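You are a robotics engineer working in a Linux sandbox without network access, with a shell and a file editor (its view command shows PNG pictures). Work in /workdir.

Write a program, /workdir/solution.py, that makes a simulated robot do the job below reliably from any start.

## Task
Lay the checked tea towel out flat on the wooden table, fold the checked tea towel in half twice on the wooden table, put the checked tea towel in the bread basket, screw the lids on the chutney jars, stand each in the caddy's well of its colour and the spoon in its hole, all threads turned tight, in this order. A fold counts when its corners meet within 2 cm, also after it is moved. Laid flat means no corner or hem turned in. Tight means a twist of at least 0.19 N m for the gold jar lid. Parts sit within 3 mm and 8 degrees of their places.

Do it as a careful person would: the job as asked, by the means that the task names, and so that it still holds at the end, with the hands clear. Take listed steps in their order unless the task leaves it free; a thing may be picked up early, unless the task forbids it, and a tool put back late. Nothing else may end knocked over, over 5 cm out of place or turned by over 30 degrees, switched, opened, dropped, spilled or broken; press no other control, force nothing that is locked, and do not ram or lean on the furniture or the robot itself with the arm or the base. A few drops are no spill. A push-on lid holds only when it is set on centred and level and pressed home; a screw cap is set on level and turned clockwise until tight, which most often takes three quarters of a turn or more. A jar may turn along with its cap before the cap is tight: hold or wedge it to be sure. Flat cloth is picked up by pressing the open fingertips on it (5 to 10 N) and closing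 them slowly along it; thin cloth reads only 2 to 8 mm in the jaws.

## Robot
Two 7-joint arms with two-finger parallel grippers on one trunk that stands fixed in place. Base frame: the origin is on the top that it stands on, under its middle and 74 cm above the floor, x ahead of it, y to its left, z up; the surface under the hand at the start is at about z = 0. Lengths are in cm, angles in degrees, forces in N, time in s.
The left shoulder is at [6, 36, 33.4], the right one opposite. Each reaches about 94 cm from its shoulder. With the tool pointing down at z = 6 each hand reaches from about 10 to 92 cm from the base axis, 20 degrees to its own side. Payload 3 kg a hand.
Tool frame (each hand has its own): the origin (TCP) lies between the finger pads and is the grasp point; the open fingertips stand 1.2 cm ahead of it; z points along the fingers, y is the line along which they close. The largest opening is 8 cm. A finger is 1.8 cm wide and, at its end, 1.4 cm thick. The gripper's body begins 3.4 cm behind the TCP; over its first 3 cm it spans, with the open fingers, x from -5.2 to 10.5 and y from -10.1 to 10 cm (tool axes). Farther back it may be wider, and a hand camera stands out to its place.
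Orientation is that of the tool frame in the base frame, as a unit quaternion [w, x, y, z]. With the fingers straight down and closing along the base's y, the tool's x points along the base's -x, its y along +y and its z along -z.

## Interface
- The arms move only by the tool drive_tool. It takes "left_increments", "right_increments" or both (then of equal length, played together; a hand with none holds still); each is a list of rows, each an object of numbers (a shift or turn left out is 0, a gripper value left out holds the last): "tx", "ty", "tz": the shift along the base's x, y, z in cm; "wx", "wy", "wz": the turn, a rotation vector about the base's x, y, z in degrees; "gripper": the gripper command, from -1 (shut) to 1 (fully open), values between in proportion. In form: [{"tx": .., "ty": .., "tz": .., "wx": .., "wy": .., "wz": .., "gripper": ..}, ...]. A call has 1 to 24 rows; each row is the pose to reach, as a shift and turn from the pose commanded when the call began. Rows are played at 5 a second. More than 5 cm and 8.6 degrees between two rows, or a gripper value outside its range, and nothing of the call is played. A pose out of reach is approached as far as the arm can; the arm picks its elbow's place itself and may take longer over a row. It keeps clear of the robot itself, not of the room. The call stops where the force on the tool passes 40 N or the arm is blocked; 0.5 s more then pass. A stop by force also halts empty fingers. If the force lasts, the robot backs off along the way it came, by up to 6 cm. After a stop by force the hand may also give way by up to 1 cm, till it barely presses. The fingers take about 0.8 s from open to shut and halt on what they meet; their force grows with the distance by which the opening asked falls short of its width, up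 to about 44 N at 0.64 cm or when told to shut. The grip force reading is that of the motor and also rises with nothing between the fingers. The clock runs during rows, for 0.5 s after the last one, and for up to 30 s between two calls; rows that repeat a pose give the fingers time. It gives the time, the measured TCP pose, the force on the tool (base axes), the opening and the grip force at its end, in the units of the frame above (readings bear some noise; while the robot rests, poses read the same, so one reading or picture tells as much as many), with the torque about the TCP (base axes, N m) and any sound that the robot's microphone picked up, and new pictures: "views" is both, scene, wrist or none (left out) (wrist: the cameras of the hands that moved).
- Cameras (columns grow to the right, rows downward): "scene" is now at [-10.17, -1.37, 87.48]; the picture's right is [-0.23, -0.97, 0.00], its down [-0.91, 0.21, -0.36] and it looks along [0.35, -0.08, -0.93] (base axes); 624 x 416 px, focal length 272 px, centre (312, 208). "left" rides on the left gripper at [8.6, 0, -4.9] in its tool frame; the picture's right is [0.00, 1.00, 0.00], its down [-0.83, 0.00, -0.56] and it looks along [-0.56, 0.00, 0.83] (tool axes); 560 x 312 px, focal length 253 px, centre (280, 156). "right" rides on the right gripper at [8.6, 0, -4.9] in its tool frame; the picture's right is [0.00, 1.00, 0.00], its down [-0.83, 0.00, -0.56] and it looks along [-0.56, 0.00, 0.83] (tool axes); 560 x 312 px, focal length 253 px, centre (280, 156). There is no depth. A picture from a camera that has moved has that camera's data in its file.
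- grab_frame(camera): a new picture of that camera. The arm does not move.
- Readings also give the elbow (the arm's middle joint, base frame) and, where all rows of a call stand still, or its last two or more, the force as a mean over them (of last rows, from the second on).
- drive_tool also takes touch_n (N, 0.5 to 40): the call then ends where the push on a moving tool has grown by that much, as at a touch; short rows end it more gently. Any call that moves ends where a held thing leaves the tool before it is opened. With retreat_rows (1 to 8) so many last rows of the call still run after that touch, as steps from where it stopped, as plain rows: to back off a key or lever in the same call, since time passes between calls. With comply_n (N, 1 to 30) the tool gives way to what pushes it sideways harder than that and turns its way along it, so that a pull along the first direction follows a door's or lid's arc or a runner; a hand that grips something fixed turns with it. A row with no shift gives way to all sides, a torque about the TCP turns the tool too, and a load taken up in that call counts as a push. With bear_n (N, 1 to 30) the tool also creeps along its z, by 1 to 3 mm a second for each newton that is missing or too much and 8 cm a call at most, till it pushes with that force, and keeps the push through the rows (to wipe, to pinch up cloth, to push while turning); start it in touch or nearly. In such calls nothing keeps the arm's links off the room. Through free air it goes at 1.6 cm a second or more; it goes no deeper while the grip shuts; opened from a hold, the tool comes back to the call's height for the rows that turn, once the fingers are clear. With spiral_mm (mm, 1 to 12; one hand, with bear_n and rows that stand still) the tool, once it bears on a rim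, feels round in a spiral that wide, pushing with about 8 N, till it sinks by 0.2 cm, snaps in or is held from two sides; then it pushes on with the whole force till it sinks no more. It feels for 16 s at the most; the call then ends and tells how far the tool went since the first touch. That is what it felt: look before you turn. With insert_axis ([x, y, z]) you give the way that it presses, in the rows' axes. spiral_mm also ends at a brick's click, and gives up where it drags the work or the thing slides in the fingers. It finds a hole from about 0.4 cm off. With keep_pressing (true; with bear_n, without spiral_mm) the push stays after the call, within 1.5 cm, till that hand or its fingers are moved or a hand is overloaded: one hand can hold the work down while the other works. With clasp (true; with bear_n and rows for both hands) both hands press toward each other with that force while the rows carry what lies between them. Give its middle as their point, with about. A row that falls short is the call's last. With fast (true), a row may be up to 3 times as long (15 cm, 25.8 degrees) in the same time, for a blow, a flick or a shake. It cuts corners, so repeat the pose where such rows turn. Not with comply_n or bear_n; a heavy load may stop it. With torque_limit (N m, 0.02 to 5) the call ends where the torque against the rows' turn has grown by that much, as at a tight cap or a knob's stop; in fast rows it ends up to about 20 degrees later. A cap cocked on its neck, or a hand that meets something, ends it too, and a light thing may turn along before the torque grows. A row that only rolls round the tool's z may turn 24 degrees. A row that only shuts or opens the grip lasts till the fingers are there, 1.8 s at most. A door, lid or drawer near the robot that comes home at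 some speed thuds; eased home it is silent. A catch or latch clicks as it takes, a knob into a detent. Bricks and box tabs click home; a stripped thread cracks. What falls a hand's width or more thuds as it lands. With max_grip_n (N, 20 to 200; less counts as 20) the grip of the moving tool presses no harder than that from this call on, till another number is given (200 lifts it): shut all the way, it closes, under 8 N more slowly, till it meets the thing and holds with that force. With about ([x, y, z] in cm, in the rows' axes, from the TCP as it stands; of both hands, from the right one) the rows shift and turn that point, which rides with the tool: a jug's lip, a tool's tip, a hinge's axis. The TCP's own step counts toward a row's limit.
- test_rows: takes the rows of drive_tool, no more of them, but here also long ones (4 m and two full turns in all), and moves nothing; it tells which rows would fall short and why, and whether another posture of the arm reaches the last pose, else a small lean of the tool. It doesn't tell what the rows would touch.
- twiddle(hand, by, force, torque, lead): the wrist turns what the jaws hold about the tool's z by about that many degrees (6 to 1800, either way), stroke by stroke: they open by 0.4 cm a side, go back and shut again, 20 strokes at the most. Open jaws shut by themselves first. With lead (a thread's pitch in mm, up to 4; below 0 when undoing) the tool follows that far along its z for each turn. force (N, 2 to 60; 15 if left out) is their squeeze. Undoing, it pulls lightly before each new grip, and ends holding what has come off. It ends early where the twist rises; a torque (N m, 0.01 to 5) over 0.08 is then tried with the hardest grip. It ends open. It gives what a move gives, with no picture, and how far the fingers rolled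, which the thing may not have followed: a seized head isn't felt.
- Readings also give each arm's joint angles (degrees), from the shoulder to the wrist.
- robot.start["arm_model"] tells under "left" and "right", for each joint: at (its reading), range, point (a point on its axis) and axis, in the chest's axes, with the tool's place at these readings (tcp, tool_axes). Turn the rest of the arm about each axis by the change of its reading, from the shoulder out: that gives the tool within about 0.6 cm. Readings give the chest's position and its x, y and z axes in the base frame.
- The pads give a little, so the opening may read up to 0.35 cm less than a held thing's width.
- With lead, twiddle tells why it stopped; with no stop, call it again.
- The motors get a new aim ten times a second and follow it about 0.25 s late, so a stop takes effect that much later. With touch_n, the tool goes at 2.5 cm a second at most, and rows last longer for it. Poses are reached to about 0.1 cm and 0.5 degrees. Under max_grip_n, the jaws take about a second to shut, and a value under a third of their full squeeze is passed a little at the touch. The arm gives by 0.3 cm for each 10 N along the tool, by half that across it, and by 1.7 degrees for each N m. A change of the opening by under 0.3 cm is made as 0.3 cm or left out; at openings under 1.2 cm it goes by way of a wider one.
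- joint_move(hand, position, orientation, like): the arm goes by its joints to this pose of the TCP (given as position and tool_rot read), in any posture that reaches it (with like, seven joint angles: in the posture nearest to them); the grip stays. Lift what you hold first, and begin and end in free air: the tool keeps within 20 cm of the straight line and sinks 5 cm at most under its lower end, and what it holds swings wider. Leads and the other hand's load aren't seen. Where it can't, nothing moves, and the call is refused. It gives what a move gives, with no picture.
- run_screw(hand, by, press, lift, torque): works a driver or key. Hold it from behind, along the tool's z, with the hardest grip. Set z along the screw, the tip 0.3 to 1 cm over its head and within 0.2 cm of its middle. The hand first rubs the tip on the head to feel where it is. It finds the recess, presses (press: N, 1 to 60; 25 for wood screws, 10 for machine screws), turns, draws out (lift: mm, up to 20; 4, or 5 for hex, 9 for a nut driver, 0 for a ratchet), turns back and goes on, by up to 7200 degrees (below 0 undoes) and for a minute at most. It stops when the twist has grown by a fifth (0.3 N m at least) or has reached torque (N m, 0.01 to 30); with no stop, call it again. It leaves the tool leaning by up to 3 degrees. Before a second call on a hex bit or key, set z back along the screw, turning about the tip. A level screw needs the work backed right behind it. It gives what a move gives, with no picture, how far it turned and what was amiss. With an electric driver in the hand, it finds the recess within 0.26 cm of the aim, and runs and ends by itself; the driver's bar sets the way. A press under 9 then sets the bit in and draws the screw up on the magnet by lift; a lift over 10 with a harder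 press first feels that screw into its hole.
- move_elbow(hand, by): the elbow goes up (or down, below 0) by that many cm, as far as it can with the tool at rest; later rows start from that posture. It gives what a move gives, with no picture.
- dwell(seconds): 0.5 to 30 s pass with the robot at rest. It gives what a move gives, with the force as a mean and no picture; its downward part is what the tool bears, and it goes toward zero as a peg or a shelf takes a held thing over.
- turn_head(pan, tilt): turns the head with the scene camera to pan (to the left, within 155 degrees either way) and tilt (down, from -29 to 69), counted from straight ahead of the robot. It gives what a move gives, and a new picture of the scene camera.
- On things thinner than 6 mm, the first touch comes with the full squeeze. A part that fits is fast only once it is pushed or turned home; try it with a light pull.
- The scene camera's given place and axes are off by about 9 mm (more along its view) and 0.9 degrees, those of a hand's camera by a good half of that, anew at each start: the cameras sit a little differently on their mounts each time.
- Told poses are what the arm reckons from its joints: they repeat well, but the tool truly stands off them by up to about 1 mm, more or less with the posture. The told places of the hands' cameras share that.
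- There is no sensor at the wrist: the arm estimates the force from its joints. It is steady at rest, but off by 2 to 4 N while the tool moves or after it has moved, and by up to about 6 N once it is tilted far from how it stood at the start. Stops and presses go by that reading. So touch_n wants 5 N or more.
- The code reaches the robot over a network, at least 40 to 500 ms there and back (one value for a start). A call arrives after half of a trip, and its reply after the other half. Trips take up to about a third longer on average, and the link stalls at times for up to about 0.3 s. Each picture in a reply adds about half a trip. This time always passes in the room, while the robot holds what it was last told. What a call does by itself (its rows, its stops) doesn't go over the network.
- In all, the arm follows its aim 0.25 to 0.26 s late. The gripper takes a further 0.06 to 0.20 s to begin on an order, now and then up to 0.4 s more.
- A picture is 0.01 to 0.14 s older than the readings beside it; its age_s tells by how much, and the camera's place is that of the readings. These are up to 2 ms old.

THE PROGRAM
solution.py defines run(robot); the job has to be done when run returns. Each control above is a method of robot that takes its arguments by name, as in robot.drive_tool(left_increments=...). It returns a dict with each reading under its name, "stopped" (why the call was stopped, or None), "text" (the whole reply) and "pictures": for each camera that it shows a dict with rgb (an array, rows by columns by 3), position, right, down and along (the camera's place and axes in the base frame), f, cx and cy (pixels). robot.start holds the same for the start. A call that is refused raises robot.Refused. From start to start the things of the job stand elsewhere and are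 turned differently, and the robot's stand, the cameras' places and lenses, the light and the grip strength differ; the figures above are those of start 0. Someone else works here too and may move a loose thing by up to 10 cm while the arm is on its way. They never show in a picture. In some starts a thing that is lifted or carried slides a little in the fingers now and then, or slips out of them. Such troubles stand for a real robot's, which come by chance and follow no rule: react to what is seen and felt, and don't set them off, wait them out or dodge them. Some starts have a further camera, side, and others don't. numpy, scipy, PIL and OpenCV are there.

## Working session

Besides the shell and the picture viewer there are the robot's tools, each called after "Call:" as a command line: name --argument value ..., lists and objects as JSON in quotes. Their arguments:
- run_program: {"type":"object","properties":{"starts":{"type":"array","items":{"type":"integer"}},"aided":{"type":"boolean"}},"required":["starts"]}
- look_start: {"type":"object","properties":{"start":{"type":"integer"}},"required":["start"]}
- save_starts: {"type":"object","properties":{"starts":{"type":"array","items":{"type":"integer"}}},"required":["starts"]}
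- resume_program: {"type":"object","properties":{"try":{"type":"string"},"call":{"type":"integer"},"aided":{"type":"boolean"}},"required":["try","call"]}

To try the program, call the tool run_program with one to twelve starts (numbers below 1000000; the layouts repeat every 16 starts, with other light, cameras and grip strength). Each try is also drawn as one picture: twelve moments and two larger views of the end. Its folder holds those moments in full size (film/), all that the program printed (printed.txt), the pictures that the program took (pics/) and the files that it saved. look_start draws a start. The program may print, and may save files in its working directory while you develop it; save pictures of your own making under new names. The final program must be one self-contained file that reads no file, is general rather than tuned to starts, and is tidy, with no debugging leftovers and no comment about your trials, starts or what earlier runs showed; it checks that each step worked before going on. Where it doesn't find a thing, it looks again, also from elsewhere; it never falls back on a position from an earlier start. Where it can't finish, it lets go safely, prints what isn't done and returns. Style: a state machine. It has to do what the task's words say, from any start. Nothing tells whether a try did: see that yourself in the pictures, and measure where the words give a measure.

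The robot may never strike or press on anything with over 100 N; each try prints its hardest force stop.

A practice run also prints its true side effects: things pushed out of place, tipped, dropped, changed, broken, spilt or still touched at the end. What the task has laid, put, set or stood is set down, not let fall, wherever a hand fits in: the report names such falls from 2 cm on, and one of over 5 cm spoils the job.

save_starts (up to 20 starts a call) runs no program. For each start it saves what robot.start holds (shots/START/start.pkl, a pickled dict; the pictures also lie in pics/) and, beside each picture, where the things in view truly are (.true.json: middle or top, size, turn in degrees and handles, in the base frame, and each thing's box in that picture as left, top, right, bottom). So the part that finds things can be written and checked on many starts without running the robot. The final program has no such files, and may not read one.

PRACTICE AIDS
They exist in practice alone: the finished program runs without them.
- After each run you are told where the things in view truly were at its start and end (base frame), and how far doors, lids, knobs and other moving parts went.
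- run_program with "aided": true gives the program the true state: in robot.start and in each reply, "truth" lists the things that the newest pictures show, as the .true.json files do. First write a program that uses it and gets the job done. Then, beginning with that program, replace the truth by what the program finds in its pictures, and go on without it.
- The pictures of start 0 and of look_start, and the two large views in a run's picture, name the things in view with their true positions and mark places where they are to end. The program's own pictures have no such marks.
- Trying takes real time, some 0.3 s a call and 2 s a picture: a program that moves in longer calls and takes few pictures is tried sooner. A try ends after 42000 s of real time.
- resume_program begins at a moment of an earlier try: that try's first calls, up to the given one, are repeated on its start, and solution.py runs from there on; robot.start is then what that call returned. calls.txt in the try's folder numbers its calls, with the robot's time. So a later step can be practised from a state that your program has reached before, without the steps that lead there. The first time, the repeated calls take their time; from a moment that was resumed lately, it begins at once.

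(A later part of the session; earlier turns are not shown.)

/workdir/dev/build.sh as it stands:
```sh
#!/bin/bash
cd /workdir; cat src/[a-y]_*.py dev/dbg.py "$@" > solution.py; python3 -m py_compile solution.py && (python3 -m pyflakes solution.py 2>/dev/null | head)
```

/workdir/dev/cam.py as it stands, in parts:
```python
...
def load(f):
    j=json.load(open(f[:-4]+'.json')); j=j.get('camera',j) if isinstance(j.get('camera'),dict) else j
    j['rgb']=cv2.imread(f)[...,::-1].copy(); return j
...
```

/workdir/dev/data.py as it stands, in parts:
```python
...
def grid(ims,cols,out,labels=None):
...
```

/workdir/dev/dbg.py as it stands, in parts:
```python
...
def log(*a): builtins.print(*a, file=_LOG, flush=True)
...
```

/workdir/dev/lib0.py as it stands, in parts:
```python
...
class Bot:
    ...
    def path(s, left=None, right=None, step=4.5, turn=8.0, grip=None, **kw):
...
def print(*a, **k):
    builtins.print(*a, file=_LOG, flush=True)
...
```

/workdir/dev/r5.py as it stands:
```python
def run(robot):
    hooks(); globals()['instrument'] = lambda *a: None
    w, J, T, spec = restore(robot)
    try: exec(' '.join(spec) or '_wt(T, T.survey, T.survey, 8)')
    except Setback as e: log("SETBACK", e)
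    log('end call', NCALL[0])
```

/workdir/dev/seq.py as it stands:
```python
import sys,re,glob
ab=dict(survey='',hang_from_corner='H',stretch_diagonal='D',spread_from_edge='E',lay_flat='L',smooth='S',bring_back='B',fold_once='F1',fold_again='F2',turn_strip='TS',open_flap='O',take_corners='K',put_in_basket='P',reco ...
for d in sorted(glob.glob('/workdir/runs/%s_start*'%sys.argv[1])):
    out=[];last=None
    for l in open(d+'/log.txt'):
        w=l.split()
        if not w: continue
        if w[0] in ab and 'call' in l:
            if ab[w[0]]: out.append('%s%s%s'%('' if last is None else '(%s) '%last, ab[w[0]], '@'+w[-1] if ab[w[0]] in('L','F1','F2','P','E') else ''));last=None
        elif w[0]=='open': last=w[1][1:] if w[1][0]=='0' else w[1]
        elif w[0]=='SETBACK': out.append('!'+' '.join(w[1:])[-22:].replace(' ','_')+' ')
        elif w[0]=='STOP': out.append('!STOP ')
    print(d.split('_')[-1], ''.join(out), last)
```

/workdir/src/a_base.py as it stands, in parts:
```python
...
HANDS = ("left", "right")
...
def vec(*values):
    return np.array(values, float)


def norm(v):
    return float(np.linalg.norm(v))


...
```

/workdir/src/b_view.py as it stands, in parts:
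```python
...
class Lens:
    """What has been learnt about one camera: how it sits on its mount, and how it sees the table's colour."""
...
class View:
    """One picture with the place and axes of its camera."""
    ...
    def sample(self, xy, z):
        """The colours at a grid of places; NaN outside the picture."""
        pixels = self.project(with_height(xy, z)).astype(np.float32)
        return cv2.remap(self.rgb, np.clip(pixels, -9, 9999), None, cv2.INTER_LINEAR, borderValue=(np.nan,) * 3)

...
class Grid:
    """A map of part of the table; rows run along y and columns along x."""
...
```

Call:
run_program --starts '[43,44,45,46,47,48,49,50,51,52]' --aided true

```text
start 43: the program ran to its end; ended at 869 s after 557 calls; force stops 1, the hardest at 55 N; side effects: none; picture: runs/176_start43/film.png
truly, at the start (base frame, cm): checked tea towel middle [22.6, -24.2, 1.8], its own corners [[19.6, -16.6, 0.1], [14.1, -22.2, 2.0], [29.0, -35.4, 0.3], [36.9, -20.6, 0.1]], 31% lying open; wooden table top [36.9, -26.2, 0.0], turned -90.0 degrees; bread basket top [20.9, -57.5, 0.5], turned -90.0 degrees; wooden caddy middle [23.4, 5.2, 1.2], turned -102.0 degrees; cilantro chutney jar middle [31.3, 18.0, 3.0], turned -89.0 degrees; tomato chutney jar middle [23.5, 18.0, 3.0], turned -89.0 degrees; chutney spoon middle [19.6, 14.7, 6.3], turned -89.0 degrees; gold jar lid middle [15.7, 17.9, 1.1], turned -89.0 degrees; gold jar lid middle [7.9, 17.8, 1.1], turned -89.0 degrees; leaflet middle [65.8, -23.5, 13.3], turned -91.0 degrees; bread basket middle [20.9, -57.5, 2.0], turned -90.0 degrees
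truly, at the end (base frame, cm): checked tea towel middle [22.6, -58.5, 0.9], its own corners [[31.7, -50.6, 0.9], [31.9, -50.7, 0.8], [31.2, -50.7, 1.7], [32.0, -51.4, 0.9]], 26% lying open; wooden table top [36.9, -26.2, 0.0], turned -90.0 degrees; bread basket top [20.9, -57.5, 0.5], turned -90.0 degrees; wooden caddy middle [23.4, 5.3, 1.2], turned -102.0 degrees; cilantro chutney jar middle [19.8, 6.1, 3.2], turned 50.0 degrees; tomato chutney jar middle [27.0, 4.6, 3.2], turned 46.0 degrees; chutney spoon middle [22.9, 2.4, 6.5], turned -96.0 degrees; gold jar lid middle [19.8, 6.1, 5.5], turned -2.0 degrees; gold jar lid middle [27.0, 4.6, 5.5], turned 29.0 degrees; bread basket middle [20.9, -57.5, 2.0], turned -90.0 degrees; leaflet middle [65.8, -23.5, 13.3], turned -91.0 degrees

start 44: the program ran to its end; ended at 833 s after 535 calls; force stops 0; side effects: none; picture: runs/176_start44/film.png
truly, at the start (base frame, cm): checked tea towel middle [22.6, -24.2, 1.8], its own corners [[19.6, -16.6, 0.1], [14.1, -22.2, 2.0], [29.0, -35.4, 0.3], [36.9, -20.6, 0.1]], 31% lying open; wooden table top [36.9, -26.2, 0.0], turned -90.0 degrees; wooden caddy middle [22.7, 3.1, 1.2], turned -76.0 degrees; cilantro chutney jar middle [31.1, 17.5, 3.0], turned -90.0 degrees; tomato chutney jar middle [23.3, 17.5, 3.0], turned -90.0 degrees; chutney spoon middle [19.4, 14.3, 6.3], turned -90.0 degrees; gold jar lid middle [15.5, 17.5, 1.1], turned -90.0 degrees; gold jar lid middle [7.7, 17.5, 1.1], turned -90.0 degrees; bread basket middle [22.8, -56.3, 2.0], turned -83.0 degrees; leaflet middle [65.8, -21.2, 13.3], turned -92.0 degrees
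truly, at the end (base frame, cm): checked tea towel middle [23.7, -57.2, 0.9], its own corners [[30.9, -47.8, 0.8], [31.0, -47.9, 0.6], [31.1, -47.4, 1.5], [31.2, -47.5, 0.9]], 26% lying open; wooden table top [36.9, -26.2, 0.0], turned -90.0 degrees; wooden caddy middle [22.8, 3.0, 1.2], turned -76.0 degrees; cilantro chutney jar middle [19.1, 2.1, 3.2], turned 49.0 degrees; tomato chutney jar middle [26.4, 3.8, 3.2], turned 47.0 degrees; chutney spoon middle [23.5, 0.2, 6.5], turned -72.0 degrees; gold jar lid middle [19.1, 2.1, 5.5], turned 2.0 degrees; gold jar lid middle [26.4, 3.8, 5.5], turned 30.0 degrees; bread basket middle [22.8, -56.3, 2.0], turned -83.0 degrees

start 45: the program ran to its end; ended at 658 s after 362 calls; force stops 2, the hardest at 61 N; side effects: none; picture: runs/176_start45/film.png
truly, at the start (base frame, cm): checked tea towel middle [22.6, -24.2, 1.8], its own corners [[19.6, -16.6, 0.1], [14.1, -22.2, 2.0], [29.0, -35.4, 0.3], [36.9, -20.6, 0.1]], 31% lying open; wooden table top [36.9, -26.2, 0.0], turned -90.0 degrees; bread basket top [20.9, -58.8, 0.5], turned -92.0 degrees; wooden caddy middle [21.2, 2.3, 1.2], turned -99.0 degrees; cilantro chutney jar middle [30.9, 23.8, 3.0], turned -78.0 degrees; tomato chutney jar middle [23.3, 22.2, 3.0], turned -78.0 degrees; chutney spoon middle [20.2, 18.2, 6.3], turned -78.0 degrees; gold jar lid middle [15.7, 20.6, 1.1], turned -78.0 degrees; gold jar lid middle [8.0, 18.9, 1.1], turned -78.0 degrees; leaflet middle [62.4, -24.8, 13.3], turned -96.0 degrees; bread basket middle [20.9, -58.8, 2.0], turned -92.0 degrees
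truly, at the end (base frame, cm): checked tea towel middle [50.8, 39.5, 1.4], its own corners [[57.9, 34.6, 0.1], [54.6, 43.2, 3.5], [57.2, 21.8, 0.1], [53.3, 40.3, 2.0]], 21% lying open; wooden table top [36.9, -26.2, 0.0], turned -90.0 degrees; bread basket top [20.9, -58.8, 0.5], turned -92.0 degrees; wooden caddy middle [21.2, 2.3, 1.2], turned -99.0 degrees; cilantro chutney jar middle [30.9, 23.8, 3.0], turned -78.0 degrees; tomato chutney jar middle [23.3, 22.2, 3.0], turned -78.0 degrees; chutney spoon middle [20.2, 18.2, 6.3], turned -78.0 degrees; gold jar lid middle [15.7, 20.6, 1.1], turned -78.0 degrees; gold jar lid middle [8.0, 18.9, 1.1], turned -78.0 degrees; bread basket middle [20.9, -58.8, 2.0], turned -92.0 degrees; narrow dish middle [19.5, 21.4, 1.3], turned -78.0 degrees; long post middle [53.4, 28.0, -28.0], turned -90.0 degrees; leaflet middle [62.4, -24.8, 13.3], turned -96.0 degrees; leaflet middle [68.1, 21.0, -20.2], turned -90.0 degrees

start 46: the program ran to its end; ended at 955 s after 557 calls; force stops 0; side effects: none; picture: runs/176_start46/film.png
truly, at the start (base frame, cm): checked tea towel middle [22.6, -24.2, 1.8], its own corners [[19.6, -16.6, 0.1], [14.1, -22.2, 2.0], [29.0, -35.4, 0.3], [36.9, -20.6, 0.1]], 31% lying open; wooden table top [36.9, -26.2, 0.0], turned -90.0 degrees; wooden caddy middle [21.1, 2.8, 1.2], turned -120.0 degrees; cilantro chutney jar middle [31.3, 21.0, 3.0], turned -84.0 degrees; tomato chutney jar middle [23.6, 20.3, 3.0], turned -84.0 degrees; chutney spoon middle [20.0, 16.7, 6.3], turned -84.0 degrees; gold jar lid middle [15.8, 19.5, 1.1], turned -84.0 degrees; gold jar lid middle [8.0, 18.7, 1.1], turned -84.0 degrees; leaflet middle [65.0, -21.6, 13.3], turned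 -87.0 degrees; bread basket middle [19.6, -56.9, 2.0], turned -84.0 degrees
truly, at the end (base frame, cm): checked tea towel middle [20.7, -57.7, 0.9], its own corners [[27.9, -48.2, 0.8], [27.9, -48.4, 0.6], [27.9, -47.9, 1.9], [28.2, -48.2, 0.9]], 26% lying open; wooden table top [36.9, -26.2, 0.0], turned -90.0 degrees; wooden caddy middle [21.2, 2.8, 1.2], turned -120.0 degrees; cilantro chutney jar middle [18.0, 4.6, 3.2], turned 51.0 degrees; tomato chutney jar middle [24.4, 0.9, 3.2], turned 49.0 degrees; chutney spoon middle [19.8, 0.6, 6.6], turned -114.0 degrees; gold jar lid middle [18.0, 4.6, 5.5], turned 3.0 degrees; gold jar lid middle [24.4, 0.9, 5.5], turned 35.0 degrees; bread basket middle [19.6, -56.9, 2.0], turned -84.0 degrees

start 47: the program ran to its end; ended at 883 s after 485 calls; force stops 0; side effects: none; picture: runs/176_start47/film.png
truly, at the start (base frame, cm): checked tea towel middle [22.6, -24.2, 1.8], its own corners [[19.6, -16.6, 0.1], [14.1, -22.2, 2.0], [29.0, -35.4, 0.3], [36.9, -20.6, 0.1]], 31% lying open; wooden table top [36.9, -26.2, 0.0], turned -90.0 degrees; wooden caddy middle [20.0, 4.3, 1.2], turned -101.0 degrees; cilantro chutney jar middle [31.1, 17.5, 3.0], turned -90.0 degrees; tomato chutney jar middle [23.3, 17.5, 3.0], turned -90.0 degrees; chutney spoon middle [19.4, 14.3, 6.3], turned -90.0 degrees; gold jar lid middle [15.5, 17.5, 1.1], turned -90.0 degrees; gold jar lid middle [7.7, 17.5, 1.1], turned -90.0 degrees; leaflet middle [63.1, -20.4, 13.3], turned -88.0 degrees; bread basket middle [20.7, -57.3, 2.0], turned -81.0 degrees
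truly, at the end (base frame, cm): checked tea towel middle [22.2, -57.7, 0.9], its own corners [[29.6, -48.0, 0.8], [29.7, -47.9, 0.6], [29.0, -48.2, 1.8], [29.6, -48.7, 1.0]], 26% lying open; wooden table top [36.9, -26.2, 0.0], turned -90.0 degrees; wooden caddy middle [19.9, 4.3, 1.2], turned -101.0 degrees; cilantro chutney jar middle [16.3, 5.1, 3.2], turned 48.0 degrees; tomato chutney jar middle [23.5, 3.6, 3.2], turned 48.0 degrees; chutney spoon middle [19.4, 1.4, 6.5], turned -99.0 degrees; gold jar lid middle [16.3, 5.1, 5.5], turned -2.0 degrees; gold jar lid middle [23.5, 3.6, 5.5], turned 29.0 degrees; bread basket middle [20.7, -57.3, 2.0], turned -81.0 degrees

start 48: the program ran to its end; ended at 636 s after 350 calls; force stops 2, the hardest at 70 N; side effects: none; picture: runs/176_start48/film.png
truly, at the start (base frame, cm): checked tea towel middle [22.6, -24.2, 1.8], its own corners [[19.6, -16.6, 0.1], [14.1, -22.2, 2.0], [29.0, -35.4, 0.3], [36.9, -20.6, 0.1]], 31% lying open; wooden table top [36.9, -26.2, 0.0], turned -90.0 degrees; bread basket top [20.7, -56.4, 0.5], turned -77.0 degrees; wooden caddy middle [22.1, 2.3, 1.2], turned -101.0 degrees; cilantro chutney jar middle [30.8, 18.6, 3.0], turned -85.0 degrees; tomato chutney jar middle [23.0, 18.0, 3.0], turned -85.0 degrees; chutney spoon middle [19.4, 14.4, 6.3], turned -85.0 degrees; gold jar lid middle [15.2, 17.3, 1.1], turned -85.0 degrees; gold jar lid middle [7.4, 16.6, 1.1], turned -85.0 degrees; bread basket middle [20.7, -56.4, 2.0], turned -77.0 degrees; leaflet middle [64.6, -24.0, 13.3], turned -90.0 degrees
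truly, at the end (base frame, cm): checked tea towel middle [43.4, 25.4, 0.6], its own corners [[58.7, 22.7, 1.1], [38.4, 1.8, 0.1], [57.9, 27.9, 0.1], [36.4, 45.2, 1.4]], 52% lying open; wooden table top [36.9, -26.2, 0.0], turned -90.0 degrees; bread basket top [20.7, -56.4, 0.5], turned -77.0 degrees; wooden caddy middle [22.1, 2.3, 1.2], turned -101.0 degrees; cilantro chutney jar middle [30.8, 18.6, 3.0], turned -85.0 degrees; tomato chutney jar middle [23.0, 18.0, 3.0], turned -85.0 degrees; chutney spoon middle [19.4, 14.4, 6.3], turned -85.0 degrees; gold jar lid middle [15.2, 17.3, 1.1], turned -85.0 degrees; gold jar lid middle [7.4, 16.6, 1.1], turned -85.0 degrees; narrow dish middle [19.1, 17.6, 1.3], turned -85.0 degrees; leaflet middle [64.6, -24.0, 13.3], turned -90.0 degrees

start 49: the program ran to its end; ended at 918 s after 526 calls; force stops 0; side effects: none; picture: runs/176_start49/film.png
truly, at the start (base frame, cm): checked tea towel middle [22.6, -24.2, 1.8], its own corners [[19.6, -16.6, 0.1], [14.1, -22.2, 2.0], [29.0, -35.4, 0.3], [36.9, -20.6, 0.1]], 31% lying open; wooden table top [36.9, -26.2, 0.0], turned -90.0 degrees; wooden caddy middle [23.9, 1.7, 1.2], turned -74.0 degrees; cilantro chutney jar middle [30.9, 18.0, 3.0], turned -93.0 degrees; tomato chutney jar middle [23.2, 18.5, 3.0], turned -93.0 degrees; chutney spoon middle [19.1, 15.5, 6.3], turned -93.0 degrees; gold jar lid middle [15.4, 18.9, 1.1], turned -93.0 degrees; gold jar lid middle [7.6, 19.4, 1.1], turned -93.0 degrees; leaflet middle [63.5, -19.4, 13.3], turned -84.0 degrees; bread basket middle [16.4, -58.5, 2.0], turned -92.0 degrees
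truly, at the end (base frame, cm): checked tea towel middle [16.9, -59.5, 0.9], its own corners [[25.1, -51.0, 0.7], [25.7, -51.3, 0.6], [27.2, -53.2, 1.7], [25.3, -51.2, 0.7]], 26% lying open; wooden table top [36.9, -26.2, 0.0], turned -90.0 degrees; wooden caddy middle [24.1, 1.7, 1.2], turned -74.0 degrees; cilantro chutney jar middle [20.6, 0.6, 3.2], turned 41.0 degrees; tomato chutney jar middle [27.7, 2.7, 3.2], turned 43.0 degrees; chutney spoon middle [25.0, -0.5, 6.5], turned -68.0 degrees; gold jar lid middle [20.6, 0.6, 5.5], turned -8.0 degrees; gold jar lid middle [27.7, 2.7, 5.5], turned 25.0 degrees; bread basket middle [16.4, -58.5, 2.0], turned -92.0 degrees

start 50: the program ran to its end; ended at 604 s after 289 calls; force stops 0; side effects: none; picture: runs/176_start50/film.png
truly, at the start (base frame, cm): checked tea towel middle [22.6, -24.2, 1.8], its own corners [[19.6, -16.6, 0.1], [14.1, -22.2, 2.0], [29.0, -35.4, 0.3], [36.9, -20.6, 0.1]], 31% lying open; wooden table top [36.9, -26.2, 0.0], turned -90.0 degrees; wooden caddy middle [20.5, 4.9, 1.2], turned -80.0 degrees; cilantro chutney jar middle [31.1, 20.7, 3.0], turned -82.0 degrees; tomato chutney jar middle [23.4, 19.6, 3.0], turned -82.0 degrees; chutney spoon middle [19.9, 15.9, 6.3], turned -82.0 degrees; gold jar lid middle [15.6, 18.5, 1.1], turned -82.0 degrees; gold jar lid middle [7.9, 17.4, 1.1], turned -82.0 degrees; leaflet middle [62.4, -21.5, 13.3], turned -91.0 degrees; bread basket middle [21.6, -57.0, 2.0], turned -86.0 degrees
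truly, at the end (base frame, cm): checked tea towel middle [43.5, 24.1, 0.8], its own corners [[56.0, 18.0, 0.1], [41.6, 3.5, 0.9], [59.6, 31.8, 0.2], [37.9, 48.0, 2.5]], 49% lying open; wooden table top [36.9, -26.2, 0.0], turned -90.0 degrees; wooden caddy middle [20.5, 4.9, 1.2], turned -80.0 degrees; cilantro chutney jar middle [31.1, 20.7, 3.0], turned -82.0 degrees; tomato chutney jar middle [23.4, 19.6, 3.0], turned -82.0 degrees; chutney spoon middle [19.9, 15.9, 6.3], turned -82.0 degrees; gold jar lid middle [15.6, 18.5, 1.1], turned -82.0 degrees; gold jar lid middle [7.9, 17.4, 1.1], turned -82.0 degrees; narrow dish middle [19.5, 19.1, 1.3], turned -82.0 degrees; leaflet middle [62.4, -21.5, 13.3], turned -91.0 degrees

start 51: the program ran to its end; ended at 851 s after 527 calls; force stops 0; side effects: none; picture: runs/176_start51/film.png
truly, at the start (base frame, cm): checked tea towel middle [22.6, -24.2, 1.8], its own corners [[19.6, -16.6, 0.1], [14.1, -22.2, 2.0], [29.0, -35.4, 0.3], [36.9, -20.6, 0.1]], 31% lying open; wooden table top [36.9, -26.2, 0.0], turned -90.0 degrees; wooden caddy middle [20.5, 2.7, 1.2], turned -87.0 degrees; cilantro chutney jar middle [31.0, 18.0, 3.0], turned -86.0 degrees; tomato chutney jar middle [23.2, 17.5, 3.0], turned -86.0 degrees; chutney spoon middle [19.5, 14.1, 6.3], turned -86.0 degrees; gold jar lid middle [15.4, 17.0, 1.1], turned -86.0 degrees; gold jar lid middle [7.7, 16.5, 1.1], turned -86.0 degrees; leaflet middle [65.6, -25.3, 13.3], turned -88.0 degrees; bread basket middle [21.6, -57.3, 2.0], turned -91.0 degrees
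truly, at the end (base frame, cm): checked tea towel middle [22.4, -58.1, 1.0], its own corners [[31.2, -50.0, 0.9], [31.3, -49.7, 0.7], [31.0, -50.0, 1.8], [31.4, -50.6, 0.9]], 26% lying open; wooden table top [36.9, -26.2, 0.0], turned -90.0 degrees; wooden caddy middle [20.5, 2.7, 1.2], turned -87.0 degrees; cilantro chutney jar middle [16.7, 2.5, 3.2], turned 48.0 degrees; tomato chutney jar middle [24.2, 2.9, 3.2], turned 50.0 degrees; chutney spoon middle [21.1, 0.0, 6.5], turned -78.0 degrees; gold jar lid middle [16.7, 2.5, 5.5], turned 130.0 degrees; gold jar lid middle [24.2, 2.9, 5.5], turned 43.0 degrees; bread basket middle [21.6, -57.3, 2.0], turned -91.0 degrees; leaflet middle [65.6, -25.3, 13.3], turned -88.0 degrees

start 52: the program ran to its end; ended at 850 s after 521 calls; force stops 0; side effects: none; picture: runs/176_start52/film.png
truly, at the start (base frame, cm): checked tea towel middle [22.6, -24.2, 1.8], its own corners [[19.6, -16.6, 0.1], [14.1, -22.2, 2.0], [29.0, -35.4, 0.3], [36.9, -20.6, 0.1]], 31% lying open; wooden table top [36.9, -26.2, 0.0], turned -90.0 degrees; bread basket top [20.5, -56.4, 0.5], turned -84.0 degrees; wooden caddy middle [23.6, 2.9, 1.2], turned -89.0 degrees; cilantro chutney jar middle [30.8, 17.1, 3.0], turned -97.0 degrees; tomato chutney jar middle [23.0, 18.1, 3.0], turned -97.0 degrees; chutney spoon middle [18.8, 15.4, 6.3], turned -97.0 degrees; gold jar lid middle [15.3, 19.1, 1.1], turned -97.0 degrees; gold jar lid middle [7.6, 20.1, 1.1], turned -97.0 degrees; leaflet middle [64.7, -18.5, 13.3], turned -90.0 degrees; bread basket middle [20.5, -56.4, 2.0], turned -84.0 degrees
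truly, at the end (base frame, cm): checked tea towel middle [22.3, -57.0, 0.9], its own corners [[29.9, -47.4, 0.9], [30.1, -47.5, 0.8], [29.6, -48.0, 2.1], [30.1, -48.4, 1.0]], 26% lying open; wooden table top [36.9, -26.2, 0.0], turned -90.0 degrees; bread basket top [20.5, -56.4, 0.5], turned -84.0 degrees; wooden caddy middle [23.6, 2.9, 1.2], turned -89.0 degrees; cilantro chutney jar middle [19.8, 2.8, 3.2], turned 40.0 degrees; tomato chutney jar middle [27.3, 2.9, 3.2], turned 46.0 degrees; chutney spoon middle [23.6, 0.6, 6.5], turned -82.0 degrees; gold jar lid middle [19.8, 2.8, 5.5], turned 0.0 degrees; gold jar lid middle [27.3, 2.9, 5.5], turned 22.0 degrees; bread basket middle [20.5, -56.4, 2.0], turned -84.0 degrees
```

```bash
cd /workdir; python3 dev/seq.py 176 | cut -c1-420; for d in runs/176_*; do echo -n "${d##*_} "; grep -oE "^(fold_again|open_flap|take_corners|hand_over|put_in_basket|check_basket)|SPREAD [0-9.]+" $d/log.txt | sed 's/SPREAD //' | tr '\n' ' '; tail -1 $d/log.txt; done
```

```text
start43 (.31) HD(.47) E@99(.69) L@125(.98) B(1.00) F1@159!STOP (.50) TS(.50) B(.51) F2@217O(.27) KP@267C!ot_slide_into_its_well r!ot_slide_into_its_well r None
start44 (.31) H!3.0,_-145.6,_0.0,_0.0] r(.31) HD(.43) E@117(.72) L@145(.98) B(1.00) F1@178(.51) TS(.51) B(.52) F2@232O(.27) KP@282C!STOP !ld_thing_left_the_tool r None
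start45 (.31) HD(.41) E@91(.68) L@119(.97) B(1.00) F1@152(.51) TS(.51) B(.51) F2@207O!STOP !e_from_after_the_stop) (.24) r!STOP !e_from_after_the_stop) r(.24) HD(.25) E@280(.40) HD(.45) E@327(.55) HD!_the_hand_at_the_towel (.26) r None
start46 (.31) HD(.46) E@91(.69) L@116(.97) B(.98) F1@150(.50) TS(.51) B(.52) F2@205O(.25) KP@255C!ot_slide_into_its_well r None
start47 (.31) HD(.45) E@91(.67) L@117(.97) S(1.00) F1@151(.52) TS(.50) B(.51) F2@206O(.26) KP@256C None
start48 (.31) HD(.42) E@91(.69) L@116!STOP (.96) S(.99) S(1.00) B(.99) F1@167(.50) TS(.51) B(.49) B(.49) HD(.31) E@258(.24) H!STOP !STOP D(.38) E@302(.62) HD(.28) E@345 .42
start49 (.31) HD(.46) E@91(.70) L@119(.97) S(.99) F1@152(.51) TS(.50) B(.52) F2@206O(.26) B(.27) KP@277C None
start50 (.31) HD(.43) E@91(.67) HD(.42) E@145(.50) HD(.42) E@189(.51) HD(.40) E@230(.71) HD(.41) E@284 .45
start51 (.31) HD(.47) E@102(.76) L@130(.95) S(.99) S(1.00) B(1.00) F1@178(.51) TS(.51) B(.51) F2@233O(.27) KP@283C None
start52 (.31) HD(.46) E@91(.69) L@119(.97) B(.99) F1@153(.50) TS(.52) B(.51) F2@208O(.26) KP@258C None
start43 fold_again 39.81 1.58 open_flap 1.58 1.24 1.24 take_corners 1.22 hand_over 1.10 1.67 put_in_basket 1.33 check_basket 1.33 end call 557 2018
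start44 fold_again 39.52 1.86 open_flap 1.86 1.99 1.99 take_corners 1.82 hand_over 1.49 2.21 put_in_basket 1.03 check_basket 1.03 end call 535 2077
start45 fold_again 39.61 1.93 open_flap 1.93 1.40 open_flap 1.40 end call 362 2208
start46 fold_again 39.63 2.09 open_flap 2.09 1.85 1.85 take_corners 1.72 hand_over 1.44 1.70 put_in_basket 1.39 check_basket 1.39 end call 557 2306
start47 fold_again 39.62 1.77 open_flap 1.77 1.44 1.44 take_corners 0.83 hand_over 0.84 2.02 put_in_basket 1.42 check_basket 1.42 end call 485 2076
start48 end call 350 2284
start49 fold_again 39.51 1.42 open_flap 1.42 4.21 4.25 4.37 4.34 take_corners 4.20 hand_over 4.41 4.33 put_in_basket 3.20 check_basket 3.20 end call 526 2231
start50 end call 289 2411
start51 fold_again 39.60 1.33 open_flap 1.33 1.49 1.49 take_corners 1.05 hand_over 0.79 1.20 put_in_basket 1.18 check_basket 1.18 end call 527 2077
start52 fold_again 39.71 1.79 open_flap 1.79 1.19 1.19 take_corners 0.72 hand_over 0.79 1.31 put_in_basket 1.52 check_basket 1.48 end call 521 2038
```

```bash
cd /workdir; cat > dev/turn.py <<'E'
import sys,glob,pickle,numpy as np
for d in sorted(glob.glob('/workdir/runs/%s_*'%sys.argv[1])):
    try: A=pickle.load(open(d+'/truth.pkl','rb'))
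    except Exception: continue
    out=[]
    for col in ('cilantro','tomato'):
        seq=[]
        for t,T in A:
            j=[x for x in T if col in x['name']]; L=[x for x in T if 'gold' in x['name']]
            if not j or not L: continue
            j=j[0]; l=min(L,key=lambda x:np.linalg.norm(np.array(x['centre'][:2])-j['centre'][:2]))
            if np.linalg.norm(np.array(l['centre'][:2])-j['centre'][:2])<.3 and l['centre'][2]-j['centre'][2]<2.75: seq.append(l['yaw']-j['yaw'])
        if seq: out.append('%s %d (first %d last %d)'%(col[:4],(seq[0]-seq[-1])%360,seq[0],seq[-1]))
    print(d.split('_')[-1],*out)
E
python3 dev/turn.py 176; sed -n '/^fold_again/,/^take_corners/p' runs/176_start49/log.txt | cut -c1-200; sed -n '/^fold_again/,/^hang_from/p' runs/176_start45/log.txt | cut -c1-200
```

```text
start43 cila 356 (first -56 last -52) toma 353 (first -24 last -17)
start44 cila 352 (first -55 last -47) toma 353 (first -24 last -17)
start45
start46 cila 352 (first -56 last -48) toma 351 (first -23 last -14)
start47 cila 354 (first -56 last -50) toma 355 (first -24 last -19)
start48
start49 cila 352 (first -57 last -49) toma 353 (first -25 last -18)
start50
start51 cila 352 (first 74 last 82) toma 353 (first -14 last -7)
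start52 cila 354 (first -46 last -40) toma 0 (first -24 last -24)
fold_again  364.6 call 206
   grip left 0.31
   shut c2 [26.5 52.9  0.7] 3:(0.1,0.0,0.1) 0:(39.1,0.1,0.1) 1:(39.5,-0.4,-0.9) SPREAD 39.51 mid [46.0, 45.5, 0.2] w 0.31 2.69 call 213
   let go c2 [66.1 53.3  0.8] 3:(0.2,-1.0,-0.9) 0:(-0.2,-0.3,-1.3) 1:(0.1,-0.9,-1.1) SPREAD 1.42 mid [55.9, 46.9, 0.6] w 2.38 2.69 call 218
open_flap  408.4 call 218
   look o True [56.01 45.48] 19.7x16.3 y-1.8 s4.17 e0.27 (66.0,37.3|0.85) (46.9,54.1|0.78) (66.0,49.7|0.64) 
         open 0.25 top 3.3 [[65.9,53.0,-0.5],[66.2,52.4,-0.3],[66.1,53.3,0.8],[66.3,52.3,-0.1]] SPREAD 1.42
   look o True [58.79 44.74] 20.9x16.5 y0.4 s2.35 e0.55 (70.0,50.5|0.83) (48.1,36.1|0.73) 
         open 0.26 top 2.2 [[66.4,52.9,-0.1],[66.9,52.3,0.0],[69.5,50.2,0.8],[67.0,52.4,0.0]] SPREAD 4.21
   look o True [58.67 44.57] 21.0x16.8 y-0.3 s1.82 e0.57 (47.9,36.2|0.81) (68.9,36.1|0.69) (69.9,50.4|0.68) 
         open 0.26 top 2.1 [[66.4,52.9,-0.1],[66.9,52.3,0.0],[69.5,50.1,0.7],[67.0,52.4,0.0]] SPREAD 4.25
survey  470.2 call 243
   look o True [58.71 44.59] 21.0x16.9 y-0.5 s1.88 e0.56 (47.9,36.1|0.75) (70.0,50.3|0.69) (68.9,35.9|0.67) 
         open 0.26 top 2.1 [[66.4,52.9,0.0],[66.9,52.3,0.0],[69.6,50.0,0.7],[67.0,52.4,0.1]] SPREAD 4.37
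bring_back  475.2 call 246
survey  484.7 call 251
   look o True [55.66 45.17] 20.9x16.6 y-0.5 s1.91 e0.65 (44.9,36.8|0.77) (66.9,51.1|0.70) (66.0,36.8|0.64) 
         open 0.27 top 2.1 [[63.2,53.5,-0.5],[63.6,53.0,-0.4],[66.5,50.9,0.6],[63.9,53.1,-0.3]] SPREAD 4.34
take_corners  488.7 call 254
fold_again  344.9 call 207
   grip left 0.24
   shut c2 [26.2 52.5  0.9] 3:(0.4,0.4,0.0) 0:(39.5,0.3,0.1) 1:(39.6,0.2,-0.9) SPREAD 39.61 mid [46.0, 45.4, 0.2] w 0.24 2.68 call 214
   let go c2 [66.7 52.9  1.2] 3:(-0.5,-0.4,-1.6) 0:(-0.9,-0.1,-1.7) 1:(-0.8,-0.3,-1.7) SPREAD 1.93 mid [56.0, 46.5, 0.7] w 2.44 2.68 call 219
open_flap  378.8 call 219
   look o True [56.1  45.23] 19.3x16.4 y-0.7 s4.97 e0.26 (46.7,53.9|0.89) (65.9,37.0|0.88) (46.4,37.1|0.69) 
         open 0.26 top 3.4 [[65.8,52.8,-0.5],[65.9,52.6,-0.5],[66.7,52.9,1.2],[66.2,52.5,-0.4]] SPREAD 1.93
   look o False [69.69 36.42] 15.7x18.4 y-43.9 s4.26 e0.25  
         open 0.24 top 3.6 [[69.5,48.0,0.2],[69.7,47.9,0.1],[70.1,48.5,1.3],[69.7,48.1,0.3]] SPREAD 1.40
  STOP 407.9 stopped in row 6 (left hand): the force on the tool passed its limit at 49 N (the readings are from after the stop); the commanded pose is n
SETBACK stopped in row 6 (left hand): the force on the tool passed its limit at 49 N (the readings are from after the stop)
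open_flap: stopped in row 6 (left hand): the force on the tool passed its limit at 49 N (the readings are from after the stop)
recover  407.9 call 233
survey  417.6 call 240
  STOP 421.1 stopped in row 14 (left hand): the force on the tool passed its limit at 61 N (the readings are from after the stop); the commanded pose is 
SETBACK stopped in row 14 (left hand): the force on the tool passed its limit at 61 N (the readings are from after the stop)
survey: stopped in row 14 (left hand): the force on the tool passed its limit at 61 N (the readings are from after the stop)
recover  421.1 call 242
survey  429.1 call 249
   look o True [69.33 36.03] 16.0x19.3 y-43.6 s2.38 e0.18 (68.8,22.9|0.81) 
         open 0.24 top 3.6 [[69.5,48.0,0.2],[69.7,47.9,0.1],[70.1,48.5,1.3],[69.7,48.1,0.3]] SPREAD 1.40
hang_from_corner  432.6 call 252
```

```bash
cd /workdir; cat dev/m3.py | head -20; cat runs/176_start45/pics/$(ls runs/176_start45/pics | grep left.json | tail -1) | cut -c1-600; cat dev/data.py | head -40; cat dev/env.py
```

```text
import sys,cv2,numpy as np,glob
sys.path.insert(0,'/workdir/dev'); from data import grid
cols,scale=int(sys.argv[1]),float(sys.argv[2]); l,t,r,b=map(int,sys.argv[3].split(',')); ims=[];lab=[]
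for a in sys.argv[4:]:
    d,sel=a.split(':'); fs=sorted(glob.glob('/workdir/runs/%s*/pics/*.png'%d),key=lambda f:int(f.split('/')[-1].split('_')[0]))
    fs=[f for f in fs if not f.split('/')[-1].startswith('000') and 'scene' not in f]
    for s in sel.split(','):
        for f in (fs[int(s[1:]):] if s[0]=='>' else [fs[int(s[1:])]] if s[0]=='#' else [f for f in fs if int(f.split('/')[-1].split('_')[0])==int(s)]):
            im=cv2.resize(cv2.imread(f)[t:b,l:r],None,fx=scale,fy=scale,interpolation=cv2.INTER_CUBIC)
            ims.append((255*(im/255.)**.75).astype(np.uint8)[...,::-1]); lab.append(d+' '+f.split('/')[-1][:-4])
grid(ims,cols,'/tmp/m.png',lab)
{"position": [67.77, 33.37, 17.84], "right": [0.072, -0.9975, 0.0011], "down": [-0.8215, -0.0585, 0.5672], "along": [-0.5656, -0.0417, -0.8236], "f": 253.4, "cx": 280.0, "cy": 156.0, "age_s": 0.127}
import json,pickle,glob,os,re,numpy as np,cv2
def pics(d):
    """[(name, picture dict, truth list)]"""
    times={int(l.split()[0]):float(l.split()[1]) for l in open(d+'/calls.txt') if l[0].isdigit()}
    T=pickle.load(open(d+'/truth.pkl','rb')) if os.path.exists(d+'/truth.pkl') else None
    out=[]
    for f in sorted(glob.glob(d+'/pics/*.png')):
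        n=os.path.basename(f)[:-4]; k=int(n.split('_')[0])
        if k==0: continue
        j=json.load(open(f[:-4]+'.json')); j['rgb']=cv2.imread(f)[...,::-1].copy()
        out.append([n,j,None,k])
    if T:
        G=[t[1] for t in T if t[0] is None]
        if len(G)==len(out)-1 and len(out)>10: G.insert(10,G[9])
        for o,g in zip(out,G): o[2]=g
    return [o[:3] for o in out]
def grid(ims,cols,out,labels=None):
    h=max(i.shape[0] for i in ims); w=max(i.shape[1] for i in ims); R=(len(ims)+cols-1)//cols
    M=np.zeros((R*h,cols*w,3),np.uint8)
    for k,i in enumerate(ims):
        if i.ndim==2: i=np.dstack([i]*3)
        i=np.ascontiguousarray(np.clip(i,0,255).astype(np.uint8)[...,::-1])
        if labels: cv2.putText(i,str(labels[k]),(2,11),0,.4,(255,255,0))
        M[k//cols*h:k//cols*h+i.shape[0],k%cols*w:k%cols*w+i.shape[1]]=i
    cv2.imwrite(out,M)
import sys,glob; sys.path.insert(0,'/workdir/dev')
from data import pics,grid
for _f in sorted(glob.glob('/workdir/src/[a-y]_*.py')): exec(compile(open(_f).read(),_f,'exec'))
np.set_printoptions(precision=2,suppress=True,linewidth=200)
def tt(T,name): return [t for t in T if name in t['name'] and 'centre' in t]
```

```bash
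cd /workdir; cat src/b_view.py | sed -n 1,70p; grep -c grab_frame runs/176_start45/calls.txt; ls runs/176_start45/pics/*.png | grep -v /000 | wc -l; head -8 runs/176_start45/calls.txt
```

```text
# ---------------------------------------------------------------- pictures

CAMERA_MOUNT = vec(8.6, 0.0, -4.9)


def view_pose(xy, height, yaw, lean=-30.0):
    """The hand's pose that puts its camera at this height straight over xy."""
    p = pose(xy, height, yaw, lean)
    p[:3] -= rotation(p).apply(CAMERA_MOUNT)
    return p


class Lens:
    """What has been learnt about one camera: how it sits on its mount, and how it sees the table's colour."""

    def __init__(self):
        self.mount = np.zeros(6)
        self.wood = None


class View:
    """One picture with the place and axes of its camera."""

    def __init__(self, picture, lens):
        self.lens = lens
        self.rgb = np.asarray(picture["rgb"], np.float32)
        self.f, self.centre = picture["f"], vec(picture["cx"], picture["cy"]) - 0.5
        self.told_position = np.array(picture["position"], float)
        self.told_axes = Rotation.from_matrix(np.array([picture["right"], picture["down"], picture["along"]]).T)
        if lens.wood is None:
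            lens.wood = np.median(log_chroma(self.rgb).reshape(-1, 2), axis=0)

    @property
    def position(self):
        return self.told_position + self.told_axes.apply(self.lens.mount[:3])

    @property
    def axes(self):
        return (self.told_axes * Rotation.from_rotvec(self.lens.mount[3:], degrees=True)).as_matrix()

    def project(self, points):
        local = (points - self.position) @ self.axes
        return self.centre + self.f * local[..., :2] / np.maximum(local[..., 2:], 1e-3)

    def ground(self, pixels, z):
        """Where the rays of these pixels meet the level z."""
        slopes = (np.asarray(pixels, float) - self.centre) / self.f
        rays = np.concatenate([slopes, np.ones_like(slopes[..., :1])], axis=-1) @ self.axes.T
        return self.position[:2] + rays[..., :2] * (z - self.position[2]) / rays[..., 2:]

    def sample(self, xy, z):
        """The colours at a grid of places; NaN outside the picture."""
        pixels = self.project(with_height(xy, z)).astype(np.float32)
        return cv2.remap(self.rgb, np.clip(pixels, -9, 9999), None, cv2.INTER_LINEAR, borderValue=(np.nan,) * 3)

    def tint(self, rgb):
        """Redness and yellowness of colours, counted from the table's."""
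        chroma = log_chroma(rgb) - self.lens.wood
        return chroma[..., 0], chroma[..., 1]


def with_height(xy, z):
    xy = np.asarray(xy, float)
    return np.concatenate([xy, np.broadcast_to(np.asarray(z, float), xy.shape[:-1])[..., None]], axis=-1)


def log_chroma(rgb):
    logs = np.log(rgb + 6.0)
53
53
1 4.2 s drive_tool
2 4.3 s test_rows
3 8.3 s drive_tool
4 8.4 s grab_frame
5 8.6 s test_rows
6 12.0 s drive_tool
7 12.1 s grab_frame
8 12.3 s test_rows
```

```bash
cd /workdir; cat > dev/shots.py <<'E'
"""shots(rundir) -> [(state, nth, call, camera, View, truth)]"""
from env import *
import json,os,pickle,re
def shots(d):
    lenses={h:Lens() for h in HANDS}; states=[(0,'init')]
    for l in open(d+'/log.txt'):
        k,_,v=l.partition(' ')
        if k=='MOUNTS':
            for L,m in zip(lenses.values(),eval(v)): L.mount=np.array(m)
        if k=='WOOD':
            for L,m in zip(lenses.values(),eval(v)): L.wood=np.array(m)
        m=re.match(r'^([a-z_]+) .*?([0-9.]+) call (\d+)$',l)
        if m: states.append((float(m[2]),m[1]))
    calls=[l.split() for l in open(d+'/calls.txt') if 'grab_frame' in l]
    fs=sorted((f for f in glob.glob(d+'/pics/*.png') if '/000_' not in f),key=lambda f:int(os.path.basename(f).split('_')[0]))
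    calls=calls[-len(fs):]
    try: G=[t[1] for t in pickle.load(open(d+'/truth.pkl','rb')) if t[0] is None]
    except Exception: G=[]
    G=([None]*len(fs)+G)[-len(fs):]
    out=[]
    for f,c,g in zip(fs,calls,G):
        cam=f[:-4].split('_')[-1]
        if cam not in HANDS: continue
        past=[s for t,s in states if t<=float(c[1])-.25]
        def view(f=f,cam=cam):
            j=json.load(open(f[:-4]+'.json')); j['rgb']=cv2.imread(f)[...,::-1].copy(); return View(j,lenses[cam])
        out.append((past[-1],past.count(past[-1]),int(c[0]),cam,view,g))
    return out
def topmap(view,lo,hi,cell=.1,z=.3):
    g=Grid(vec(*lo),vec(*hi),cell); im=np.nan_to_num(view.sample(g.xy,z))
    return (255*(im/255)**.75).transpose(1,0,2)[::-1,::-1]   # x up, y left
if __name__=='__main__':
    cols,cell=int(sys.argv[1]),float(sys.argv[2]); b=list(map(float,sys.argv[3].split(','))); ims=[];lab=[]
    for a in sys.argv[4:]:
        run,st,sel=a.split(':')
        for d in sorted(glob.glob('/workdir/runs/%s*'%run)):
            S=[s for s in shots(d) if re.match(st,s[0]+str(s[1]))]
            for s in (S if sel=='' else [S[int(i)] for i in sel.split(',') if -len(S)<=int(i)<len(S)]):
                ims.append(topmap(s[4](),b[:2],b[2:],cell) if cell<1 else cv2.resize(255*(s[4]().rgb/255)**.75,None,fx=cell-1,fy=cell-1,interpolation=cv2.INTER_AREA)); lab.append('%s %s %d'%(d.split('start')[-1],s[0][:8],s[2]))
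    grid(ims,cols,'/tmp/m.png',lab)
E
python3 dev/shots.py 6 0.12 42,24,78,58 176:open_flap:0,1
```

```text
(no output)
```

View /tmp/m.png

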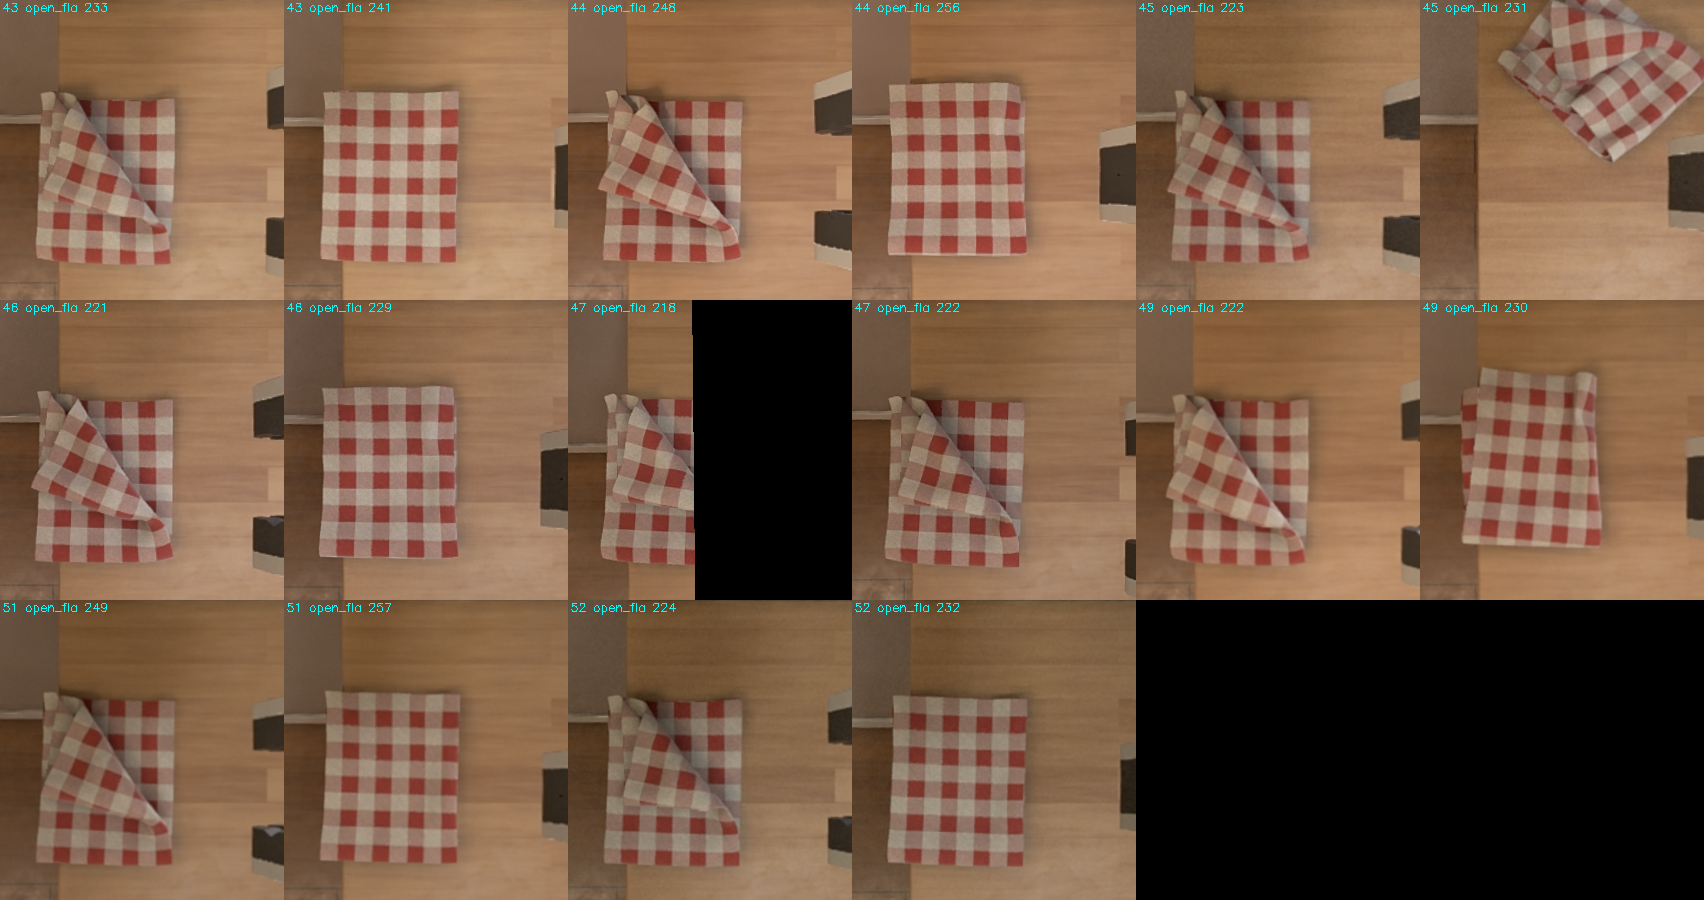

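```bash
cd /workdir; cat dev/rb.sh; grep -n "^def " dev/k2.py; sed -n '/^def spy/,/^def [a-z]*(/p' dev/k2.py; sed -n '/^def stepwise/,/^def [a-z]*(/p' dev/k2.py; sed -n '/^def sweep/,/^def [a-z]*(/p' dev/k2.py; sed -n '/^def until/,/^def [a-z]*(/p' dev/k2.py; cat dev/resume.txt; sed -n 215,232p runs/176_start45/calls.txt | tr '\n' ';'
```

```text
#!/bin/bash
cd /workdir; echo 0 > dev/variant.txt; dev/build.sh dev/clib.py dev/flib.py "$@" src/z_main.py dev/full.py dev/r5.py
1:def until(T, name, state='survey', n=12):
8:def spy(w, xy=(38, 22), z=24, yaw=50, lean=30):
10:def stepwise(w, cam='right'):
17:def normal(): Worker.carry = _carry
18:def seen(T): T.find_towel(); log('   misfit %.2f' % T.misfit(T.stage), 'call', NCALL[0])
19:def sweep(T, pts, yaw=-52, lean=0, opening=0, roll=0, step=1.0):
def spy(w, xy=(38, 22), z=24, yaw=50, lean=30):
    w.travel('right', [view_pose(vec(*xy), z, yaw, lean)], over=22)
def stepwise(w, cam='right'):
def stepwise(w, cam='right'):
    def carry(self, step=3.0, **paths):
        if list(paths) == ['left'] and np.ndim(paths['left']) == 2:
            for p in paths['left']: _carry(self, step, left=p); self.view(cam)
        else: _carry(self, step, **paths)
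    Worker.carry = carry
_carry = Worker.carry
def normal(): Worker.carry = _carry
def sweep(T, pts, yaw=-52, lean=0, opening=0, roll=0, step=1.0):
    w = T.worker
    path = [pose(p[:2], p[2] + FINGERTIP, yaw, lean, roll) for p in pts]
    w.travel('left', at_height(path[0], 8), over=12, opening=opening)
    for p in path:
        w.move(left=p, step=step); w.view('right'); log('   ', tw())
    w.lift('left', 12)
def until(T, name, state='survey', n=12):
    state = getattr(T, state)
    for _ in range(n):
        if state is None or state.__name__ == name: return
        if state.__name__ == 'hang_from_corner': break
        state = state()
    raise Setback('did not get to ' + name)
def spy(w, xy=(38, 22), z=24, yaw=50, lean=30):
159_start37 3 1 225 T.place=vec(56,45);until(T,'end','open_flap')
215 369.8 s drive_tool;216 372.4 s drive_tool;217 373.8 s drive_tool;218 378.8 s drive_tool;219 378.9 s grab_frame;220 379.0 s test_rows;221 384.4 s drive_tool;222 385.6 s drive_tool;223 385.7 s grab_frame;224 386.1 s test_rows;225 391.4 s drive_tool;226 396.9 s drive_tool;227 399.5 s drive_tool;228 400.7 s drive_tool;229 400.8 s test_rows;230 405.6 s drive_tool;231 405.7 s grab_frame;232 406.0 s test_rows;
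```

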